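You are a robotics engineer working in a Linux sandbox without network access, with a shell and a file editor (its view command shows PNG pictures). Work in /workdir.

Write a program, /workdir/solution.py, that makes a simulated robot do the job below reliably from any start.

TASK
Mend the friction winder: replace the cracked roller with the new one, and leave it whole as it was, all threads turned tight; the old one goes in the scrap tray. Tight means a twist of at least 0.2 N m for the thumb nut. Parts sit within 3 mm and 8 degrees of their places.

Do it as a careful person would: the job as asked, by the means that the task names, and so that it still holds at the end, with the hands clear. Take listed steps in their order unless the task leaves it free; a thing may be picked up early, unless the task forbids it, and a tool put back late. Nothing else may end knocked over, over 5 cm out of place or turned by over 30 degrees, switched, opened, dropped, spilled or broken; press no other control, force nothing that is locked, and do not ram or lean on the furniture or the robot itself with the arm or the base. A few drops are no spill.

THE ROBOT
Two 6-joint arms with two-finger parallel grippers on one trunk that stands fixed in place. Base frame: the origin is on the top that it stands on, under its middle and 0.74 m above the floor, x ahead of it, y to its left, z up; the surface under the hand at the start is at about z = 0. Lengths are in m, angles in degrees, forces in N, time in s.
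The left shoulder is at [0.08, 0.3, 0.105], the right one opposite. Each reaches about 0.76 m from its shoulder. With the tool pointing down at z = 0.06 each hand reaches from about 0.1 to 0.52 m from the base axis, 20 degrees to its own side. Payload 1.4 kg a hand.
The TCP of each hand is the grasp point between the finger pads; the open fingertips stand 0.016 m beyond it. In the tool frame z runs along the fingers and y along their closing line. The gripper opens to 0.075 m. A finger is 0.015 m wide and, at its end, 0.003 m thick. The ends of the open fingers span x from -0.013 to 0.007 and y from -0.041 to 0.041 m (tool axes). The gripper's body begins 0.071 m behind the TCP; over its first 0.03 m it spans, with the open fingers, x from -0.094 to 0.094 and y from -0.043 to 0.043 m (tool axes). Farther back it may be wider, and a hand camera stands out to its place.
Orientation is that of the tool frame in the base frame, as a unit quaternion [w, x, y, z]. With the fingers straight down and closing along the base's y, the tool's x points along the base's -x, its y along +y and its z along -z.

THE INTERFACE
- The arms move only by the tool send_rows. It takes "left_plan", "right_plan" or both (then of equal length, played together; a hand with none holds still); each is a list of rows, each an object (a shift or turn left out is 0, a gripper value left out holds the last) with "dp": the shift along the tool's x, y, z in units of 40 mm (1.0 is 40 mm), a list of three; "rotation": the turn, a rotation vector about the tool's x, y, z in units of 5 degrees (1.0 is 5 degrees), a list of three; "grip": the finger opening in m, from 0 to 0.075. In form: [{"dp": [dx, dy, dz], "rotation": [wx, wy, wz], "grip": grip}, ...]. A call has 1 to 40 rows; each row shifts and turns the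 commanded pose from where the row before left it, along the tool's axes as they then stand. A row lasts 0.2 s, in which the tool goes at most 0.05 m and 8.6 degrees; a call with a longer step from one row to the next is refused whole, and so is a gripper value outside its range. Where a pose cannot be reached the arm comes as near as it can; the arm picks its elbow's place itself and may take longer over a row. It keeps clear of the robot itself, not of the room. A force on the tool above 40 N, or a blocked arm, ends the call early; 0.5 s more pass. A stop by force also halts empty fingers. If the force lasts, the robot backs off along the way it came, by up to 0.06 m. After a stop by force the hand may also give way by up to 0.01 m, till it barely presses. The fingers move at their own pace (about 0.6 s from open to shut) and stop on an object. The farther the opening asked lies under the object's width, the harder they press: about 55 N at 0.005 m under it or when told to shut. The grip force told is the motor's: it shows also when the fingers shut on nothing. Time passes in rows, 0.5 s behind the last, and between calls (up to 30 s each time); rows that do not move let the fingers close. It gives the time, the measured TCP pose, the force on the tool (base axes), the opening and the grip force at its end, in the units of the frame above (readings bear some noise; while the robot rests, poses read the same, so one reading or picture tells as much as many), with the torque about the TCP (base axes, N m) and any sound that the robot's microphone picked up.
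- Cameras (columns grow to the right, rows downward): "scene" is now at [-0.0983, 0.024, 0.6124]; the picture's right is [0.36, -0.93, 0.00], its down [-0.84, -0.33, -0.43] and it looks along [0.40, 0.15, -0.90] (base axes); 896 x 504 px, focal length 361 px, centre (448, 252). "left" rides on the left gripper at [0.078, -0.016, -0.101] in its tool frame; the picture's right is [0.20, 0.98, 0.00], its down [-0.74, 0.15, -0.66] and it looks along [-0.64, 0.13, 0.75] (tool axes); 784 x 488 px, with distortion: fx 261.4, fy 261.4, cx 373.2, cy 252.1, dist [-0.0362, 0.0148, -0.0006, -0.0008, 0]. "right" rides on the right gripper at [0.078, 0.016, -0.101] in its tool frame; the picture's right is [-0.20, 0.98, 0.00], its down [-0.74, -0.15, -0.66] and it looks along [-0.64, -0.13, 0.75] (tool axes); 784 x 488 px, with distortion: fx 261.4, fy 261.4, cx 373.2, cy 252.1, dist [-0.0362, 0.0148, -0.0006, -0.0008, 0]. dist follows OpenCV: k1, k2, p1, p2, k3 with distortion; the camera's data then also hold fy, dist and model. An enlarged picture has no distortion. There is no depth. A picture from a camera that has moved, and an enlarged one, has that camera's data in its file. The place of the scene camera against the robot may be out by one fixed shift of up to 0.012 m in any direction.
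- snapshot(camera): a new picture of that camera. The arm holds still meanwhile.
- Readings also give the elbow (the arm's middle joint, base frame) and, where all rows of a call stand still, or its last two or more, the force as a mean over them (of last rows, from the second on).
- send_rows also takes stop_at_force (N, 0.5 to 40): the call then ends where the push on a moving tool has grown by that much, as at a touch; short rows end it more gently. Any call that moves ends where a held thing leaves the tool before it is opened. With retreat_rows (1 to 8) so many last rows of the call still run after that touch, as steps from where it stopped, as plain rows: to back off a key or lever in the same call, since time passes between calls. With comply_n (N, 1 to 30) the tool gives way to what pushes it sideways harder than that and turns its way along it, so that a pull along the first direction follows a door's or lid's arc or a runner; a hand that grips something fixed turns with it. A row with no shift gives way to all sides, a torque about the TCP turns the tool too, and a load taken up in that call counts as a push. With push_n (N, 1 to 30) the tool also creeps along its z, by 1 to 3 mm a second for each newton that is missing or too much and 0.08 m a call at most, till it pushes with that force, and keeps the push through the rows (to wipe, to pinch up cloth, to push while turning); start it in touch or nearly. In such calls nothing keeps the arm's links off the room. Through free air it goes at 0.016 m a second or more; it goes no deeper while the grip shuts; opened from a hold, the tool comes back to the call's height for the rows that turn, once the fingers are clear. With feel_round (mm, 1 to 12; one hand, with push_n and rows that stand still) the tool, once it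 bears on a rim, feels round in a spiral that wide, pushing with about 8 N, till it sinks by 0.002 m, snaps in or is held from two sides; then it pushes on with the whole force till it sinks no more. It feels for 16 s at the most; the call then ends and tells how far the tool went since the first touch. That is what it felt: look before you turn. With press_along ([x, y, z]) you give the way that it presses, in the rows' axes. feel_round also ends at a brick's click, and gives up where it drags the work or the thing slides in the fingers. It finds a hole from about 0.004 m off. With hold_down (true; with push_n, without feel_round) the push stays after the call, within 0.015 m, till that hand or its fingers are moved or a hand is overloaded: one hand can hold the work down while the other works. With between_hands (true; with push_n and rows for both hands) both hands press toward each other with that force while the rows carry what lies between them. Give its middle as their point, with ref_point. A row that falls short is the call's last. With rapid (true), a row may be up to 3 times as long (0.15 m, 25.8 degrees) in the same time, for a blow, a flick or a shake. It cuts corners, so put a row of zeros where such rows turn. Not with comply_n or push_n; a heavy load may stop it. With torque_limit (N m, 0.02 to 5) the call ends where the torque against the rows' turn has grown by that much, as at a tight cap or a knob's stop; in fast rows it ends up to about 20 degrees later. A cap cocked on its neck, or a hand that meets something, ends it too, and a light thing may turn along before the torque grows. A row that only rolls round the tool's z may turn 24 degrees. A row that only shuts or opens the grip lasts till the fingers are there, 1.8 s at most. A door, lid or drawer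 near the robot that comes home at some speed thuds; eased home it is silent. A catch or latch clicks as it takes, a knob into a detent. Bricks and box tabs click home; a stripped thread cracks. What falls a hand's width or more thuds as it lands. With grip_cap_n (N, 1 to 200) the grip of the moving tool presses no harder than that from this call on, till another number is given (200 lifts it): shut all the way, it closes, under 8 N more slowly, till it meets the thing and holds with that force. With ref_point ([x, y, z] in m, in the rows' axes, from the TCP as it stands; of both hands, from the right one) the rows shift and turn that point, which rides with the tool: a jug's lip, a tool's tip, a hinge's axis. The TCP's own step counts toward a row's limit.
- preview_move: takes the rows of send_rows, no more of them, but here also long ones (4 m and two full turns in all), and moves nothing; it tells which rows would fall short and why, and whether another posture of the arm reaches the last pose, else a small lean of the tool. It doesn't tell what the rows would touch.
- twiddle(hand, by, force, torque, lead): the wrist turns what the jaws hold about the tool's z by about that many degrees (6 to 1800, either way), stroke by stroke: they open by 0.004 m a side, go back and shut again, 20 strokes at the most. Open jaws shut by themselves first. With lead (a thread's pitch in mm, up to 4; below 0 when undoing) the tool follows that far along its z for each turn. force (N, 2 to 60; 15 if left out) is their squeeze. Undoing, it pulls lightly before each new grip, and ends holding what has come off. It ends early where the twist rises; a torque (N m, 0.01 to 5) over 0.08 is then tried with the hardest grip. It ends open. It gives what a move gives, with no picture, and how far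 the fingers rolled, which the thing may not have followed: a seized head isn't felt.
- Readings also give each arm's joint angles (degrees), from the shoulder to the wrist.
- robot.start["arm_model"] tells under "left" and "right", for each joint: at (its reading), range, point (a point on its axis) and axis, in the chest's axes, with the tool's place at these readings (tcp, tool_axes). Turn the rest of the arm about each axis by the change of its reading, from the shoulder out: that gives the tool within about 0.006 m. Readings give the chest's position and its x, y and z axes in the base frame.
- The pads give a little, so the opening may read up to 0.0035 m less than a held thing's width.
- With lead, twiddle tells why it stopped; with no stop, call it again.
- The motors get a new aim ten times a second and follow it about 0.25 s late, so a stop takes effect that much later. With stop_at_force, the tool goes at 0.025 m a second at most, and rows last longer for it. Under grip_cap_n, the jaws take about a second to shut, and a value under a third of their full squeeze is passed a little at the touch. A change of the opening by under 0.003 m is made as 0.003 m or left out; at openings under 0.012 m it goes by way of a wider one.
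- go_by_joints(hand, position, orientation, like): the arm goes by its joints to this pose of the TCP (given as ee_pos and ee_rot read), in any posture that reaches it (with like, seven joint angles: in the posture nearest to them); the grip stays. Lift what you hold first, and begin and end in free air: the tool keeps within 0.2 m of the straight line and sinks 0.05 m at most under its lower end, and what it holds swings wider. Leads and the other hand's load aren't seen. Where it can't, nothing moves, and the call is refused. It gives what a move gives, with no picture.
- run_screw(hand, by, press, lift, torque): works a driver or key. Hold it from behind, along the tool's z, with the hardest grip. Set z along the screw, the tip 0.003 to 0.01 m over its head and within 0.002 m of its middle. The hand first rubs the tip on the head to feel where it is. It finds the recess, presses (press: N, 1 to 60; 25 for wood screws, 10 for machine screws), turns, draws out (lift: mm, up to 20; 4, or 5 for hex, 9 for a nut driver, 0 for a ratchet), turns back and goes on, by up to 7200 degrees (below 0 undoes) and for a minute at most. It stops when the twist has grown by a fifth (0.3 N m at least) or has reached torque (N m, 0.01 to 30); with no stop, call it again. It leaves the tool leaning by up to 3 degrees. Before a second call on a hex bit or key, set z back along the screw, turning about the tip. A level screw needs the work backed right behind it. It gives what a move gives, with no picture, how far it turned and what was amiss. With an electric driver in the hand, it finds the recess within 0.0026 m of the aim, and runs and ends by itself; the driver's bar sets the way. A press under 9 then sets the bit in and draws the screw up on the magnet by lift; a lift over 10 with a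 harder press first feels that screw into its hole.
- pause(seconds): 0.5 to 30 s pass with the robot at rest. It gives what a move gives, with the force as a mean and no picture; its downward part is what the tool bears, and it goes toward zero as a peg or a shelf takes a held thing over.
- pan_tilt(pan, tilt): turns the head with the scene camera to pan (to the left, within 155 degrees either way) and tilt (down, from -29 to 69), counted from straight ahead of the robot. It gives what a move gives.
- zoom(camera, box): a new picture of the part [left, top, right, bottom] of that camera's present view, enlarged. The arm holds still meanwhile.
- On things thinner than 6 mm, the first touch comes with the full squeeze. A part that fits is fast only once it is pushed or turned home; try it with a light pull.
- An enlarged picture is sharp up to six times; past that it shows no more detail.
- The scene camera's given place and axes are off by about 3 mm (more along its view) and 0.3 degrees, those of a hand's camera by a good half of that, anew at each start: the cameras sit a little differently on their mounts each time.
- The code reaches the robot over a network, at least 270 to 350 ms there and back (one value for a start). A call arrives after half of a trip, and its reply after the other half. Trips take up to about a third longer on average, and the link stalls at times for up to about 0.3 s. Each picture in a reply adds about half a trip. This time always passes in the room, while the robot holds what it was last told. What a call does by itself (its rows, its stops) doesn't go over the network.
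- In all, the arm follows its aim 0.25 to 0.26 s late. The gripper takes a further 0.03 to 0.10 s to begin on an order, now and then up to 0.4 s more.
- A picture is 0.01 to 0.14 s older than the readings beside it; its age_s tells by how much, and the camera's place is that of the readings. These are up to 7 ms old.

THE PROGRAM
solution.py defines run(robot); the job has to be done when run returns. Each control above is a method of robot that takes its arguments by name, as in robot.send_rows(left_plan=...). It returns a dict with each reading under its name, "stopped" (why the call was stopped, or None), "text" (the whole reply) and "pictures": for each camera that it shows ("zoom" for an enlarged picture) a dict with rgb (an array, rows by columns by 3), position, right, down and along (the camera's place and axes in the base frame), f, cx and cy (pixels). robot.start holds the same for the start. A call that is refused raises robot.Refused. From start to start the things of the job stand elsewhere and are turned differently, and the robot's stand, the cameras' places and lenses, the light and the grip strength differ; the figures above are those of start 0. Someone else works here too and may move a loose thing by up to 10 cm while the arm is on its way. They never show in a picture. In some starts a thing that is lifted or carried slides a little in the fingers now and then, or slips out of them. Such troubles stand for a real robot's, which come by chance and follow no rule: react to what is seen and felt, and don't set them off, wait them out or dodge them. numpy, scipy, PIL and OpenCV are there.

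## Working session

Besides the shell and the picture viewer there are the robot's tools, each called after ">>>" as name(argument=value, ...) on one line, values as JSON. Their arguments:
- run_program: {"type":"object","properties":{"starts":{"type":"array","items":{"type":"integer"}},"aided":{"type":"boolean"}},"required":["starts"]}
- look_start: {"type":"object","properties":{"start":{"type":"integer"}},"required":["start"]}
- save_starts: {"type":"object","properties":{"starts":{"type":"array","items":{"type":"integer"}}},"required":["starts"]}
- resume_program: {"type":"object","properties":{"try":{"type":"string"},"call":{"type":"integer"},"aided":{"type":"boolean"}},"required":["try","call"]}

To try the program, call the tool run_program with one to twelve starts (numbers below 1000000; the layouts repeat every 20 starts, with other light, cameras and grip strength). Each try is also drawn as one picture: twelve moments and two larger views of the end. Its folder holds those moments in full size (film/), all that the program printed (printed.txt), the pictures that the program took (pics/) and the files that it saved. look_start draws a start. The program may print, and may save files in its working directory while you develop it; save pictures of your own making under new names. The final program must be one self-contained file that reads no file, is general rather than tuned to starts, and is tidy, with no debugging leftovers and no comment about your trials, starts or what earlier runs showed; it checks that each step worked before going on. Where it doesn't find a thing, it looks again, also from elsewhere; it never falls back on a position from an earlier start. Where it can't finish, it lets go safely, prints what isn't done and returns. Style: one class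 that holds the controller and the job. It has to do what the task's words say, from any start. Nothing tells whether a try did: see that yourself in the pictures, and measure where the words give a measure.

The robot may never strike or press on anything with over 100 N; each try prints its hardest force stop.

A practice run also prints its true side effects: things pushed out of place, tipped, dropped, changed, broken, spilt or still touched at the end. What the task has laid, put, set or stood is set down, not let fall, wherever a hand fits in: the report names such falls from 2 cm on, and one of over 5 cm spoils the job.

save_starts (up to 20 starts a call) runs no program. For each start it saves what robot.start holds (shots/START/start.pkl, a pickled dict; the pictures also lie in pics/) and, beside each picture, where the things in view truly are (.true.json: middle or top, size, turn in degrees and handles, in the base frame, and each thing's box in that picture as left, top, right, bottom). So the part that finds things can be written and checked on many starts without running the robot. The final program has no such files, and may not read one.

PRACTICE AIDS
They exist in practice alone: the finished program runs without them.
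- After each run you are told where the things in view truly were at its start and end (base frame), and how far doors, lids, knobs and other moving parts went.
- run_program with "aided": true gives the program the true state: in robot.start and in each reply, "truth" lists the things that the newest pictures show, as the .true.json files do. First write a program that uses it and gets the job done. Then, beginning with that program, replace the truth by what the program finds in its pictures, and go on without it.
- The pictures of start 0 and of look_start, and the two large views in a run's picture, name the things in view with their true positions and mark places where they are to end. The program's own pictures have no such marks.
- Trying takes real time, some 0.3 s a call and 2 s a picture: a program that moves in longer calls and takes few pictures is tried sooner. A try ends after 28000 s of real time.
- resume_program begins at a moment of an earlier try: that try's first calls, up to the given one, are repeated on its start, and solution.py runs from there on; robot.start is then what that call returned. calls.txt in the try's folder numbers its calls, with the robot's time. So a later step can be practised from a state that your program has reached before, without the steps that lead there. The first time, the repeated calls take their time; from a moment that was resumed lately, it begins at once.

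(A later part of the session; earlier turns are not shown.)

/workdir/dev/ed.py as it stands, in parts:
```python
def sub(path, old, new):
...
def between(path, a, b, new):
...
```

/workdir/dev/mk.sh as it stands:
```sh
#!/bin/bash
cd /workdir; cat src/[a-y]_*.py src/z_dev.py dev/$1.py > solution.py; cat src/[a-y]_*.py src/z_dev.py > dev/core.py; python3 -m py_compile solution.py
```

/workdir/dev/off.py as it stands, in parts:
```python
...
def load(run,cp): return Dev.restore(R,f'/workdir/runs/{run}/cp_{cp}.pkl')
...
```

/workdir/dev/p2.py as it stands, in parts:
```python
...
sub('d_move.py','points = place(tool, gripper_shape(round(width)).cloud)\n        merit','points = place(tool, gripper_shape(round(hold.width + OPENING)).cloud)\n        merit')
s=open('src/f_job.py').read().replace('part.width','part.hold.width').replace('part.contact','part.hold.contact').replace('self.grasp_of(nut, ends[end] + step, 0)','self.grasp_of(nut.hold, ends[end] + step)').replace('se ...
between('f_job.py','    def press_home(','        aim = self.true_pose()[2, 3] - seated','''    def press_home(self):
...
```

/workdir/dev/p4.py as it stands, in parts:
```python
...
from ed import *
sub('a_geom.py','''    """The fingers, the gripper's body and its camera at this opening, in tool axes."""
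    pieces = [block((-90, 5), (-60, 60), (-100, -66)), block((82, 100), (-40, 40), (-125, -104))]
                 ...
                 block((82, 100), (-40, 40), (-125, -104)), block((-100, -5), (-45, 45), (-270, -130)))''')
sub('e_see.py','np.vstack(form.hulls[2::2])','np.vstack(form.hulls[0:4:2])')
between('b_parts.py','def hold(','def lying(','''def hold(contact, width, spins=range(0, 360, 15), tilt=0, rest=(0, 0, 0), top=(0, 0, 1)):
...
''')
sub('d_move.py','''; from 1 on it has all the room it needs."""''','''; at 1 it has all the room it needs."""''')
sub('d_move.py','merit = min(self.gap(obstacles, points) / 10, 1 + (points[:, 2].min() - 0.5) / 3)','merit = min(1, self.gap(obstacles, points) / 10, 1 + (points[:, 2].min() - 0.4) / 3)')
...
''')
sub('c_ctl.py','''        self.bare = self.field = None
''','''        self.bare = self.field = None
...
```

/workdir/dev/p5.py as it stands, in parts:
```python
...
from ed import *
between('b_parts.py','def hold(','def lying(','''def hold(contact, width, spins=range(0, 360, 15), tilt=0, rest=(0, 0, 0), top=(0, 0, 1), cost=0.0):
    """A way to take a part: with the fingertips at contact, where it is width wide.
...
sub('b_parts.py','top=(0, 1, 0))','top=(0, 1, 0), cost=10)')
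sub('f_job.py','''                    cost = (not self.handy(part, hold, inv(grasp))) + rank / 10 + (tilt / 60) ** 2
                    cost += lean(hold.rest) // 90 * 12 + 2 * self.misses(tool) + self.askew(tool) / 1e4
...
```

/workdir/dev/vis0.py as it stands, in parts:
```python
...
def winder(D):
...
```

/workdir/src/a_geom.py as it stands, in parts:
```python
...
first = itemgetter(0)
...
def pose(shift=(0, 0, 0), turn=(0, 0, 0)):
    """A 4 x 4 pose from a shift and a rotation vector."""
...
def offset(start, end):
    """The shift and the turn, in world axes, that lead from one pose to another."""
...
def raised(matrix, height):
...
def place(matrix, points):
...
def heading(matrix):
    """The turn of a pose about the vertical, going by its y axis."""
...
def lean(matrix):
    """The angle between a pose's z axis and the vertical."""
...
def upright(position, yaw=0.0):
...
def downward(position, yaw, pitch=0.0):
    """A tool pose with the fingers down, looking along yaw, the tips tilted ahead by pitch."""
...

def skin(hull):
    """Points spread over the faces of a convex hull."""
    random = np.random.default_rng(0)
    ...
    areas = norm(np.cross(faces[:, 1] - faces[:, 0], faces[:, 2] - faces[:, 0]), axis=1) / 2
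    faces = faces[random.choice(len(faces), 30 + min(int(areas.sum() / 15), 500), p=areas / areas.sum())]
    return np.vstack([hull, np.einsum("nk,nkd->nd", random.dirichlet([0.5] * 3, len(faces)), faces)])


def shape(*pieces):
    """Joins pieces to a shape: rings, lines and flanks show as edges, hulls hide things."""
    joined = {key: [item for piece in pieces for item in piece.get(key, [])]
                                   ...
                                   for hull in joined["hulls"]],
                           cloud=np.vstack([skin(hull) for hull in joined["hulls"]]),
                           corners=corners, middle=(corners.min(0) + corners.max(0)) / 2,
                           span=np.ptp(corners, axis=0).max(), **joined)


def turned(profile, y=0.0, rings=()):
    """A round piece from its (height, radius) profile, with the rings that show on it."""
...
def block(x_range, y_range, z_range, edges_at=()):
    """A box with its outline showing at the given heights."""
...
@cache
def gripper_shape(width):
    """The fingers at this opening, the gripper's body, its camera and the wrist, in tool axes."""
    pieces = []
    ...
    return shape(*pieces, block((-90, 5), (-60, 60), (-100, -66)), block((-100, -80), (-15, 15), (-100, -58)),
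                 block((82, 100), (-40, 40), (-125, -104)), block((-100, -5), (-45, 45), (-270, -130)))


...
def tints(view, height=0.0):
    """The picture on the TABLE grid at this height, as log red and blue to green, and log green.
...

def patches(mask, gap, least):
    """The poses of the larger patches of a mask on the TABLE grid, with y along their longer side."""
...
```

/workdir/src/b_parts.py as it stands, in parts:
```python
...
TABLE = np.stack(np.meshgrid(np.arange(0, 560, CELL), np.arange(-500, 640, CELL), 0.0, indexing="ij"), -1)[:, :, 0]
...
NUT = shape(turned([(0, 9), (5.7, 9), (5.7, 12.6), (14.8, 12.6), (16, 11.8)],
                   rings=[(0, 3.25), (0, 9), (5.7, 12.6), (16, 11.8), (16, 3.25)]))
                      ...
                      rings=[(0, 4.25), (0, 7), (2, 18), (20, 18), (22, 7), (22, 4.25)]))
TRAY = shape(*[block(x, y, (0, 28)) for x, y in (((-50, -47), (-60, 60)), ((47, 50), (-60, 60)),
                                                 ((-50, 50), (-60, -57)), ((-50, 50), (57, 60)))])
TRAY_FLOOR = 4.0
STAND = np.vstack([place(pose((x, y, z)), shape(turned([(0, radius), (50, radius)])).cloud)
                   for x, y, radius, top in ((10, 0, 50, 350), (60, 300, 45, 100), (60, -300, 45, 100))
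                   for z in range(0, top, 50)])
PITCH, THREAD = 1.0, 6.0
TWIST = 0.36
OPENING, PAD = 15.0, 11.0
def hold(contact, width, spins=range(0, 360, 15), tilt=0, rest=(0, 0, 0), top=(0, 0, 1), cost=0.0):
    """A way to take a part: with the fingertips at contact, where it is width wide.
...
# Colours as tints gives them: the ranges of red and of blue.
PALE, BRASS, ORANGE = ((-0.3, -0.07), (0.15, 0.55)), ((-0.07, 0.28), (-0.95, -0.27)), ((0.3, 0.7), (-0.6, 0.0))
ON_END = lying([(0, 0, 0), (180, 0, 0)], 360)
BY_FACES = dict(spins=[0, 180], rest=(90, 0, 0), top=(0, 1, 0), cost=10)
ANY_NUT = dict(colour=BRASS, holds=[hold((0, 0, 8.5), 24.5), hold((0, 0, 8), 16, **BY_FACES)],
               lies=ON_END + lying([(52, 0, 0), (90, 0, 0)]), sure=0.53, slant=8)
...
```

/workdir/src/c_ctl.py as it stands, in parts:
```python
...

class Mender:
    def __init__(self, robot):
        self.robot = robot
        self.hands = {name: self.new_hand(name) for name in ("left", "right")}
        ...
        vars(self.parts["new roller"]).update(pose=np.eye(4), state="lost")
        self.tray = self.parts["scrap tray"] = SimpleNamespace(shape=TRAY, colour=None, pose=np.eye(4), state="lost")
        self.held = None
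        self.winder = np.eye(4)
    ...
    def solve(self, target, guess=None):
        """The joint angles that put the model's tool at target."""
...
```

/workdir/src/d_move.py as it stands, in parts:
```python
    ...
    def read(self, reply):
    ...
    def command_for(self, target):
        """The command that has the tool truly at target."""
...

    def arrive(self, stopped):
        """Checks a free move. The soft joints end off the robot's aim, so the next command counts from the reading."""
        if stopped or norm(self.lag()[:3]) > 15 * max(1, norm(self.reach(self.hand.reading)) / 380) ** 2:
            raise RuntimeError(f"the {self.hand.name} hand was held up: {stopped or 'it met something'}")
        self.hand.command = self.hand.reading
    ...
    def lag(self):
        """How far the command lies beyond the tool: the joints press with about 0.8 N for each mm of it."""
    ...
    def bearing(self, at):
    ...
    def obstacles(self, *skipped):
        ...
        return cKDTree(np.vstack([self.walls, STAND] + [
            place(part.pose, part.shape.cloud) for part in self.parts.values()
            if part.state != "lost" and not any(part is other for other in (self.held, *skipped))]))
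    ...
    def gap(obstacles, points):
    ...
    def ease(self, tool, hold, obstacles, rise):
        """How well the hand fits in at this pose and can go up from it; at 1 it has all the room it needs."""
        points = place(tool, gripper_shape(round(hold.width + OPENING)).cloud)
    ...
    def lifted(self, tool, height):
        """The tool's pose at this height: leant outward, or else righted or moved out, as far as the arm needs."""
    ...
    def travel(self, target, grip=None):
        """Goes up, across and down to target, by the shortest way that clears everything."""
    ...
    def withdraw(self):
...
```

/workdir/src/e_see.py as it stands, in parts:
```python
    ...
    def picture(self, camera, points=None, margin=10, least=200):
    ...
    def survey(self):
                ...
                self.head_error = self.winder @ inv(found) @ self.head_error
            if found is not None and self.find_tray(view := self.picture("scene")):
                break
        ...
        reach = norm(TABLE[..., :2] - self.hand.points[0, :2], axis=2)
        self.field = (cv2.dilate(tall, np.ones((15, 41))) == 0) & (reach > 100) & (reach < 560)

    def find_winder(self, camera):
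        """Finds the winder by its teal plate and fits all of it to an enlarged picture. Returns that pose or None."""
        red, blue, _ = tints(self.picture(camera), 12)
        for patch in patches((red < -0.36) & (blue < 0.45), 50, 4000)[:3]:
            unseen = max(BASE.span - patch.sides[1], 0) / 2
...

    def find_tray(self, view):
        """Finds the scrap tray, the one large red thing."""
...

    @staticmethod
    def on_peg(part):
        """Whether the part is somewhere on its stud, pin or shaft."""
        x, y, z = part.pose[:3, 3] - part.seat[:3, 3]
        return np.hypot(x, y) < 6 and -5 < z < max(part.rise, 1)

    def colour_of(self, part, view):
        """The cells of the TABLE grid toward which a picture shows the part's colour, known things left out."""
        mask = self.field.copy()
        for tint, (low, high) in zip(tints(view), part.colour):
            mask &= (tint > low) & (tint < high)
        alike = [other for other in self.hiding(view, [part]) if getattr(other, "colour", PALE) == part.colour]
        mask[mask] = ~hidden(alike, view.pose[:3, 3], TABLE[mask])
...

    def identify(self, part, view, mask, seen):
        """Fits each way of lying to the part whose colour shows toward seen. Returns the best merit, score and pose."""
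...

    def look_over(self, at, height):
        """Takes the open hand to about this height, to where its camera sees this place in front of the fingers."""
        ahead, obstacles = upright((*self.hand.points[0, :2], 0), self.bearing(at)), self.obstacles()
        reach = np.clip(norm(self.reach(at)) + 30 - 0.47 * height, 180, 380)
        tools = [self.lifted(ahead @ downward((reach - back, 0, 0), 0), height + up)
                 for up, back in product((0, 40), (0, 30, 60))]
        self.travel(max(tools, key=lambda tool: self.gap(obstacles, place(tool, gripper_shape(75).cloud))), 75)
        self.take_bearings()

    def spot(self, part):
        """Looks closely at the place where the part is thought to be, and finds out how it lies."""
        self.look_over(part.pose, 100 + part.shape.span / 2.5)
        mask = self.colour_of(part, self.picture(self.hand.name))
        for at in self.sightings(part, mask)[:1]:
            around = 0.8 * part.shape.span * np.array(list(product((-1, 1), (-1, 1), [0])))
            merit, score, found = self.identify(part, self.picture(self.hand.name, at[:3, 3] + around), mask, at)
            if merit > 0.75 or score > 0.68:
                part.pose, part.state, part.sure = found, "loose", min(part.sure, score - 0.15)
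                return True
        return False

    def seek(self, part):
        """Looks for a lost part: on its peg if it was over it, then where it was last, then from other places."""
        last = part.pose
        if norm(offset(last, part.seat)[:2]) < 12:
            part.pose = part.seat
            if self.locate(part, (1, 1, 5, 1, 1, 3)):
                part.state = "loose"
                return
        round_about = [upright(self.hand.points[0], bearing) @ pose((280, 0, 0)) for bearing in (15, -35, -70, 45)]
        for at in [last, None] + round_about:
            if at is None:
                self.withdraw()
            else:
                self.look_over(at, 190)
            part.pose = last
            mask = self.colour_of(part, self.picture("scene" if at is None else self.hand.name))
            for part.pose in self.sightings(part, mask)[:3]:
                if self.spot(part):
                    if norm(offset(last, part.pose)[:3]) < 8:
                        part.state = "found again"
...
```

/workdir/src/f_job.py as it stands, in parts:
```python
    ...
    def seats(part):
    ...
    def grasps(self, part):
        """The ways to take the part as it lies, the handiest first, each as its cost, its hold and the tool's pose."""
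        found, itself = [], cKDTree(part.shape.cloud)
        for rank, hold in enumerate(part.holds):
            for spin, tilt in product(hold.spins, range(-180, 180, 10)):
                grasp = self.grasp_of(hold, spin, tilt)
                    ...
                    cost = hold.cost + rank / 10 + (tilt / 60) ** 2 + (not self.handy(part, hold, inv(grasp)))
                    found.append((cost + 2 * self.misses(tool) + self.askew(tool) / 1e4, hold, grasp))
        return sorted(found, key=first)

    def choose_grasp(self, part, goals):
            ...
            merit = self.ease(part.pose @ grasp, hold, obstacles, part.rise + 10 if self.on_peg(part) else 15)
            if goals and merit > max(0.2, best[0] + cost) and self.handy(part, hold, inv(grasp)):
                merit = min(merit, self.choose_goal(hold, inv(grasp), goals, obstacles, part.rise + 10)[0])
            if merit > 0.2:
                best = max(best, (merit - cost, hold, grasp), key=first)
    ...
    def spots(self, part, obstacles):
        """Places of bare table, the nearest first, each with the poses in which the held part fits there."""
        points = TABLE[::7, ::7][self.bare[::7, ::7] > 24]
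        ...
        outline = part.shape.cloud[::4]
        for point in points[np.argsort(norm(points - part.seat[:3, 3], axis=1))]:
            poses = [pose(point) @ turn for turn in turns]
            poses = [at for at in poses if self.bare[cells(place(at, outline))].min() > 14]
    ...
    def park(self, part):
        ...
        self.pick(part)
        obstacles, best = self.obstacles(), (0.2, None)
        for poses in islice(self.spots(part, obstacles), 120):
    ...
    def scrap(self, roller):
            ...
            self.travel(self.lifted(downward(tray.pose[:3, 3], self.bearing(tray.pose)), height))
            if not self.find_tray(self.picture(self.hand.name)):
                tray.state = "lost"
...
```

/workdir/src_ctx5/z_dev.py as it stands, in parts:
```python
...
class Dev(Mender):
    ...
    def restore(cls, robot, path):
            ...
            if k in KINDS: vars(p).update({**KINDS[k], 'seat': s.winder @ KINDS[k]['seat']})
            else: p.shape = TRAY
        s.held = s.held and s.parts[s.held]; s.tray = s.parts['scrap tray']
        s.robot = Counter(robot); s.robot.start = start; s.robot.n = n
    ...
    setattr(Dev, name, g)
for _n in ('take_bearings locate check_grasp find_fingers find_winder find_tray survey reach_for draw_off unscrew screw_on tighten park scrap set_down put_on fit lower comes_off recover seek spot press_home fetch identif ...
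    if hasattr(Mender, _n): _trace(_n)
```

```bash
cd /workdir; cat > dev/p6.py <<'E'
import sys; sys.path.insert(0,'dev')
from ed import *
sub('a_geom.py','''def skin(hull):
    """Points spread over the faces of a convex hull."""''','''def skin(hull, grain, most):
    """Points spread over the faces of a convex hull, one for each grain of their area."""''')
sub('a_geom.py','min(int(areas.sum() / 15), 500)','min(int(areas.sum() / grain), most)')
sub('a_geom.py','''def shape(*pieces):
    """Joins pieces to a shape: rings, lines and flanks show as edges, hulls hide things."""''','''def shape(*pieces, fine=True):
    """Joins pieces to a shape: rings, lines and flanks show as edges, hulls hide things, clouds give distances."""''')
sub('a_geom.py','''cloud=np.vstack([skin(hull) for hull in joined["hulls"]]),
''','''cloud=np.vstack([skin(hull, 15, 500) for hull in joined["hulls"]]),
                           fine_cloud=fine and np.vstack([skin(hull, 3, 20000) for hull in joined["hulls"]]),
''')
sub('a_geom.py','''block((-100, -5), (-45, 45), (-270, -130)))''','''block((-100, -5), (-45, 45), (-270, -130)), fine=False)''')
sub('d_move.py','place(part.pose, part.shape.cloud) for part in self.parts.values()','place(part.pose, part.shape.fine_cloud) for part in self.parts.values()')
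sub('a_geom.py','''@cache
def gripper_shape''','''def tray_shape(height):
    """The four walls of a tray."""
    return shape(*[block(x, y, (0, height)) for x, y in (((-50, -47), (-60, 60)), ((47, 50), (-60, 60)),
                                                         ((-50, 50), (-60, -57)), ((-50, 50), (57, 60)))])


@cache
def gripper_shape''')
between('b_parts.py','TRAY = shape','PITCH,','''TRAY_FLOOR = 4.0
# The robot's own posts: the scene camera's mast and the arms' feet.
STAND = np.vstack([place(pose((x, y, z)), skin(turned([(0, radius), (50, radius)])["hulls"][0], 15, 500))
                   for x, y, radius, top in ((10, 0, 50, 350), (60, 300, 45, 100), (60, -300, 45, 100))
                   for z in range(0, top, 50)])
''')
sub('b_parts.py','''PALE, BRASS, ORANGE = ((-0.3, -0.07), (0.15, 0.55)), ((-0.07, 0.28), (-0.95, -0.27)), ((0.3, 0.7), (-0.6, 0.0))
''','''PALE, BRASS, ORANGE = ((-0.3, -0.07), (0.15, 0.55)), ((-0.07, 0.28), (-0.95, -0.27)), ((0.3, 0.7), (-0.6, 0.0))
RED, TEAL = ((0.35, 9), (0.08, 9)), ((-9, -0.36), (-9, 0.45))
TRAYS = {"scrap tray": (tray_shape(28), RED), "spares tray": (tray_shape(12), PALE)}
''')
sub('a_geom.py','''def patches(mask''','''def showing(colour, view, height=0.0):
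    """The cells of the TABLE grid, at this height, that have this colour in the picture."""
    red, blue, _ = tints(view, height)
    return (red > colour[0][0]) & (red < colour[0][1]) & (blue > colour[1][0]) & (blue < colour[1][1])


def patches(mask''')
sub('c_ctl.py','''        self.tray = self.parts["scrap tray"] = SimpleNamespace(shape=TRAY, colour=None, pose=np.eye(4), state="lost")
''','''        for name, (form, colour) in TRAYS.items():
            self.parts[name] = SimpleNamespace(shape=form, colour=colour, pose=np.eye(4), state="lost")
        self.tray = self.parts["scrap tray"]
''')
sub('e_see.py','self.find_tray(view := self.picture("scene"))','self.find_tray(self.tray, view := self.picture("scene"))')
sub('e_see.py','''        red, blue, _ = tints(self.picture(camera), 12)
        for patch in patches((red < -0.36) & (blue < 0.45), 50, 4000)[:3]:''','''        for patch in patches(showing(TEAL, self.picture(camera), 12), 50, 4000)[:3]:''')
between('e_see.py','    def find_tray(','    @staticmethod\n    def on_peg','''    @staticmethod
    def find_tray(tray, view):
        """Finds a tray by its colour and size."""
        for patch in patches(showing(tray.colour, view, tray.shape.middle[2] + 2), 30, 4000):
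            if 85 < patch.sides[0] < 135 and 105 < patch.sides[1] < 155:
                tray.pose, tray.state = patch.pose, "loose"
                return True
        return False

''')
sub('e_see.py','''        self.field = (cv2.dilate(tall, np.ones((15, 41))) == 0) & (reach > 100) & (reach < 560)
''','''        self.field = (cv2.dilate(tall, np.ones((15, 41))) == 0) & (reach < 560) & (cKDTree(STAND).query(TABLE)[0] > 50)
''')
sub('e_see.py','''        mask = self.field.copy()
        for tint, (low, high) in zip(tints(view), part.colour):
            mask &= (tint > low) & (tint < high)
''','''        mask = self.field & showing(part.colour, view)
''')
between('e_see.py','    @staticmethod\n    def sightings','    def identify','''    @staticmethod
    def sightings(part, mask, near):
        """The poses of the patches of about the part's size, the nearest first."""
        likely = [patch.pose for patch in patches(mask, 12, 100) if 0.4 < patch.sides[1] / part.shape.span < 2.5]
        return sorted(likely, key=lambda at: norm(offset(at, near)[:2]))

''')
between('e_see.py','    def look_over(',None,'''    def look_over(self, at, height):
        """A picture of this place from about this height, or from as near as the hand gets."""
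        ahead, obstacles = upright((*self.hand.points[0, :2], 0), max(-70, self.bearing(at))), self.obstacles()
        reach = np.clip(norm(self.reach(at)) + 30 - 0.47 * height, 180, 380)
        tools = [self.lifted(ahead @ upright((0, 0, 0), aside) @ downward((reach - back, 0, 0), 0), height + up)
                 for aside, up, back in product((0, 15, -15), (0, 40), (0, 30, 60))]
        try:
            self.travel(max(tools, key=lambda tool: self.gap(obstacles, place(tool, gripper_shape(75).cloud))), 75)
        except RuntimeError:
            self.get_free()
        self.take_bearings()
        view = self.picture(self.hand.name)
        self.find_tray(self.parts["spares tray"], view)
        return view

    def spot(self, part, near):
        """Looks closely at a place where the part may be, and finds out how it lies."""
        mask = self.colour_of(part, self.look_over(near, 100 + part.shape.span / 2.5))
        for at in self.sightings(part, mask, near)[:1]:
            around = 0.8 * part.shape.span * np.array(list(product((-1, 1), (-1, 1), [0])))
            merit, score, found = self.identify(part, self.picture(self.hand.name, at[:3, 3] + around), mask, at)
            if merit > 0.75 or score > 0.68:
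                part.pose, part.state, part.sure = found, "loose", min(part.sure, score - 0.15)
                return True
        return False

    def seek(self, part):
        """Looks for a lost part: on its peg if it was over it, then where it was last, then from other places."""
        last = part.pose
        if norm(offset(last, part.seat)[:2]) < 12:
            part.pose = part.seat
            if self.locate(part, (1, 1, 5, 1, 1, 3)):
                part.state = "loose"
                return
        round_about = [upright(self.hand.points[0], bearing) @ pose((330, 0, 0)) for bearing in (15, -35, -70, 45)]
        for at in [last, None] + round_about:
            if at is None:
                self.withdraw()
            view = self.picture("scene") if at is None else self.look_over(at, 190)
            if any(self.spot(part, seen) for seen in self.sightings(part, self.colour_of(part, view), last)[:3]):
                if norm(offset(last, part.pose)[:3]) < 8:
                    part.state = "found again"
                return
        raise RuntimeError(f"the {part.name} wasn't found")

''')
s=open('src/f_job.py').read().replace('self.find_tray(self.picture','self.find_tray(tray, self.picture').replace('0.2, best[0] + cost','SNUG, best[0] + cost').replace('merit > 0.2','merit > SNUG').replace('(0.2, None)','(SNUG, None)'); open('src/f_job.py','w').write(s)
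sub('d_move.py','merit > 0.2','merit > SNUG')
sub('d_move.py','''"""How well the hand fits in at this pose and can go up from it; at 1 it has all the room it needs."""''','''"""How well the hand fits in at this pose and can go up from it: just about at SNUG, freely at 1."""''')
sub('c_ctl.py','''

class Mender:''','''SNUG = 0.12


class Mender:''')
sub('f_job.py','''                    found.append((cost + 2 * self.misses(tool) + self.askew(tool) / 1e4, hold, grasp))
''','''                    cost += 2 * self.misses(tool) + self.askew(tool) / 1e4
                    found += [(cost + abs(aside) / 10, hold, grasp @ pose((0, aside, 0))) for aside in asides]
''')
sub('f_job.py','''        found, itself = [], cKDTree(part.shape.cloud)
''','''        found, itself = [], cKDTree(part.shape.cloud)
        asides = [0] if self.on_peg(part) else [0, 5, -5]
''')
sub('c_ctl.py','''        if stopped or norm(self.lag()[:3]) > 15 * max(1, norm(self.reach(self.hand.reading)) / 380) ** 2:
''','''        allowed = 15 * max(1, norm(self.reach(self.hand.reading)) / 380) ** 2
        if stopped or norm(self.lag()[:3]) > allowed or self.hand.push > 16:
''') if 'def arrive' in open('src/c_ctl.py').read() else sub('d_move.py','''        if stopped or norm(self.lag()[:3]) > 15 * max(1, norm(self.reach(self.hand.reading)) / 380) ** 2:
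''','''        allowed = 15 * max(1, norm(self.reach(self.hand.reading)) / 380) ** 2
        if stopped or norm(self.lag()[:3]) > allowed or self.hand.push > 16:
''')
sub('f_job.py','''"""Places of bare table, the nearest first, each with the poses in which the held part fits there."""''','''"""Places of bare table, near the seat and off the arm's foot first, each with the poses that fit there."""''')
sub('f_job.py','''        for point in points[np.argsort(norm(points - part.seat[:3, 3], axis=1))]:
''','''        cramped = (250 - norm(points[:, :2] - self.hand.points[0, :2], axis=1)).clip(0)
        for point in points[np.argsort(norm(points - part.seat[:3, 3], axis=1) + 2 * cramped)]:
''')
sub('z_dev.py',"            else: p.shape = TRAY\n","            else: p.shape, p.colour = TRAYS[k]\n        s.parts.setdefault('spares tray', SimpleNamespace(shape=TRAYS['spares tray'][0], colour=PALE, pose=np.eye(4), state='lost')); s.failed = []; s.upset = False; s.bound_for = np.eye(4)\n")
sub('z_dev.py',"find_winder find_tray survey","find_winder survey")
E
python3 dev/p6.py; cat >> src/z_dev.py <<'E'
def _tray(s, tray, view):
    r = Mender.find_tray(tray, view); say(' ' * s.depth + 'find_tray', tray is s.tray, r, 'v%d' % view.index, tray.pose[:2, 3].round(), round(heading(tray))); return r
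Dev.find_tray = _tray
E
dev/mk.sh y6; cat > dev/o8.py <<'E'
import sys,glob; sys.path.insert(0,'dev')
from off import *
def fake(m):
    def send(c,grip=None,**k):
        m.hand.command=m.hand.reading=m.hand.aim=c[-1]; m.hand.angles=m.solve(c[-1]); m.hand.push=0
        if grip is not None: m.hand.width=grip
        m.top=max(x[2,3] for x in c)
    m.send=send
for d in sorted(glob.glob('runs/029*'))+sorted(glob.glob('runs/024*')):
    m=load(d[5:],'01' if '029' in d else 'cal'); fake(m); t0=time.time(); out=[]
    try:
        for n in ('cone','crank','crank-end nut','cone-end nut','bar'):
            p=m.parts[n]; g=m.choose_grasp(p,()) if p.shape is not NUT else m.grasp_of(p.hold,0)
            m.send([m.command_for(raised(p.pose@g,p.rise+8))],p.hold.width); p.in_hand=inv(g); m.held=p; p.state='held'
            m.pick=m.check_grasp=lambda *a:None
            def down(p,goal): p.pose=goal; p.state='loose'; m.held=None
            m.set_down=down; Mender.park(m,p)
            out.append('%s r%.0f h%.0f e%.1f'%((inv(m.winder)@p.pose)[:2,3].round().astype(int),norm(m.reach(p.pose)),m.top,m.ease(p.pose@g,p.hold,m.obstacles(p),30)))
        for n in ('bar','cone-end nut','crank-end nut','crank','cone'):
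            p=m.parts[n]; g=m.choose_grasp(p,m.seats(p)); out.append('%d/%.0f/%.0f'%(m.handy(p,p.hold,inv(g)),180-lean(g),place(inv(g),p.hold.contact)[1])); p.pose=p.seat
    except RuntimeError as e: out.append(str(e))
    print(d[9:],m.winder[:2,3].round(),' | '.join(out),'%.0fs'%(time.time()-t0),flush=True)
E
python3 dev/o8.py
```

```text
start65 [262. 146.] [130 -85] r410 h137 e1.0 | [102  27] r330 h115 e1.0 | [ 46 167] r248 h93 e1.0 | [  33 -169] r400 h95 e1.0 | [ 145 -169] r474 h110 e1.0 | 1/0/0 | 1/0/0 | 1/0/-0 | 1/15/-0 | 1/0/-0 19s
start66 [266. 147.] [126 -87] r410 h137 e1.0 | [-98 -72] r251 h109 e1.0 | [ 57 165] r262 h93 e1.0 | [  56 -171] r417 h97 e1.0 | [-140 -170] r331 h104 e1.0 | 1/0/0 | 1/0/0 | 1/0/0 | 1/15/-0 | 1/0/0 17s
start68 [215. 147.] [120 -74] r357 h144 e1.0 | [107  24] r292 h120 e1.0 | [107 122] r264 h98 e1.0 | [  64 -172] r392 h103 e1.0 | [191 -18] r385 h113 e1.0 | 1/0/0 | 1/0/0 | 1/0/-0 | 1/15/-0 | 1/0/-0 14s
start69 [230. 132.] [120 -85] r386 h141 e1.0 | [106  27] r310 h116 e1.0 | [ 91 153] r262 h94 e1.0 | [  22 -169] r389 h98 e1.0 | [204 -71] r444 h117 e1.0 | 1/0/0 | 1/0/-0 | 1/0/-0 | 1/15/-0 | 1/0/0 14s
start72 [278. 136.] [-124  -75] r258 h142 e1.0 | [ 30 162] r248 h112 e1.0 | [ 86 148] r304 h136 e1.0 | [  29 -160] r408 h97 e1.0 | [ 156 -104] r460 h107 e1.0 | 1/0/0 | 1/0/-0 | 1/0/0 | 1/15/-0 | 1/0/0 15s
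start73 [270. 144.] [122 -84] r410 h137 e1.0 | [136   0] r379 h115 e1.0 | [ 38 168] r248 h93 e1.0 | [  67 -168] r426 h99 e1.0 | [-130  -85] r253 h102 e1.0 | 1/0/0 | 1/0/0 | 1/0/-0 | 1/15/-0 | 1/0/0 18s
start77 [265. 132.] [-124  -72] r253 h141 e1.0 | [128 -57] r402 h122 e1.0 | [ 84 251] r302 h135 e1.0 | [  58 -169] r428 h97 e1.0 | [-137 -254] r427 h113 e1.0 | 1/0/0 | 1/0/-0 | 1/0/0 | 1/15/-0 | 1/0/0 25s
start79 [270. 140.] [122 -95] r418 h138 e1.0 | [108  31] r343 h113 e1.0 | [ 39 172] r248 h93 e1.0 | [ -60 -164] r357 h95 e1.0 | [-116  -80] r258 h100 e1.0 | 1/0/0 | 1/0/-0 | 1/0/0 | 1/15/-0 | 1/0/0 19s
start41 [265. 191.] [127 -75] r379 h138 e1.0 | [99 37] r312 h111 e1.0 | [ 43 177] r257 h91 e1.0 | [ -69 -159] r300 h90 e1.0 | [-125 -131] r253 h97 e1.0 | 1/0/0 | 1/0/0 | 1/0/0 | 1/15/-0 | 1/0/-0 22s
start42 [280. 135.] [-126  -75] r257 h136 e1.0 | [98 37] r343 h115 e1.0 | [ 29 163] r248 h91 e1.0 | [ -42 -159] r369 h91 e1.0 | [ 85 247] r315 h205 e1.0 | 1/0/0 | 1/0/-0 | 1/0/0 | 1/15/-0 | 1/0/0 28s
start43 [218. 147.] [ 118 -100] r375 h139 e1.0 | [104  26] r292 h114 e1.0 | [ 89 152] r248 h94 e1.0 | [ -77 -158] r320 h93 e1.0 | [ 161 -184] r464 h111 e1.0 | 1/0/0 | 1/0/0 | 1/0/0 | 1/15/-0 | 1/0/-0 16s
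start44 [275. 199.] [131 -69] r385 h139 e1.0 | [103  43] r323 h101 e1.0 | [ 20 169] r244 h87 e1.0 | [  33 -167] r365 h91 e1.0 | [145 127] r361 h96 e1.0 | 1/0/0 | 1/0/0 | 1/0/0 | 1/15/-0 | 1/0/-0 22s
start45 [264. 131.] [-124  -71] r253 h137 e1.0 | [100  26] r336 h114 e1.0 | [ 44 167] r248 h93 e1.0 | [  29 -169] r411 h95 e1.0 | [127 -86] r418 h103 e1.0 | 1/0/0 | 1/0/0 | 1/0/0 | 1/15/-0 | 1/0/0 19s
start47 [279. 141.] [-124  -81] r258 h136 e1.0 | [99 31] r343 h113 e1.0 | [ 99 143] r318 h91 e1.0 | [ -82 -151] r339 h93 e1.0 | [142 -25] r404 h99 e1.0 | 1/0/0 | 1/0/0 | 1/0/0 | 1/15/-0 | 1/0/0 22s
start49 [223. 149.] [127 -75] r368 h137 e1.0 | [99 23] r292 h112 e1.0 | [ 86 149] r248 h90 e1.0 | [  29 -173] r377 h95 e1.0 | [211 -47] r423 h112 e1.0 | 1/0/0 | 1/0/0 | 1/0/0 | 1/15/-0 | 1/0/0 16s
start50 [266. 183.] [126 -81] r387 h140 e1.0 | [98 31] r316 h104 e1.0 | [ 56 171] r268 h93 e1.0 | [ -13 -165] r341 h91 e1.0 | [-111 -124] r258 h98 e1.0 | 1/0/0 | 1/0/-0 | 1/0/0 | 1/15/-0 | 1/0/0 19s
start54 [260.  39.] [-120  -48] r320 h136 e1.0 | [104  35] r379 h112 e1.0 | [ 77 161] r293 h91 e1.0 | [ -37 -161] r453 h93 e1.0 | there is no place to put the bar 12s
start55 [229. 187.] [121 -72] r343 h140 e1.0 | [107  27] r289 h112 e1.0 | [ 93 139] r263 h94 e1.0 | [  79 -155] r365 h96 e1.0 | [163  96] r332 h108 e1.0 | 1/0/0 | 1/0/0 | 1/0/-0 | 1/15/-0 | 1/0/0 23s
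start56 [226. 140.] [  40 -192] r408 h136 e1.0 | [-100  -79] r249 h109 e1.0 | [ 83 158] r248 h116 e1.0 | [ -58 -164] r341 h94 e1.0 | [ 138 -192] r465 h109 e1.0 | 1/0/0 | 1/0/0 | 1/0/0 | 1/15/-0 | 1/0/-0 12s
start58 [210. 135.] [125 -75] r366 h142 e1.0 | [98 37] r279 h109 e1.0 | [ 98 135] r250 h97 e1.0 | [  13 -159] r363 h96 e1.0 | [182  37] r356 h107 e1.0 | 1/0/0 | 1/0/-0 | 1/0/0 | 1/15/-0 | 1/0/0 17s
```

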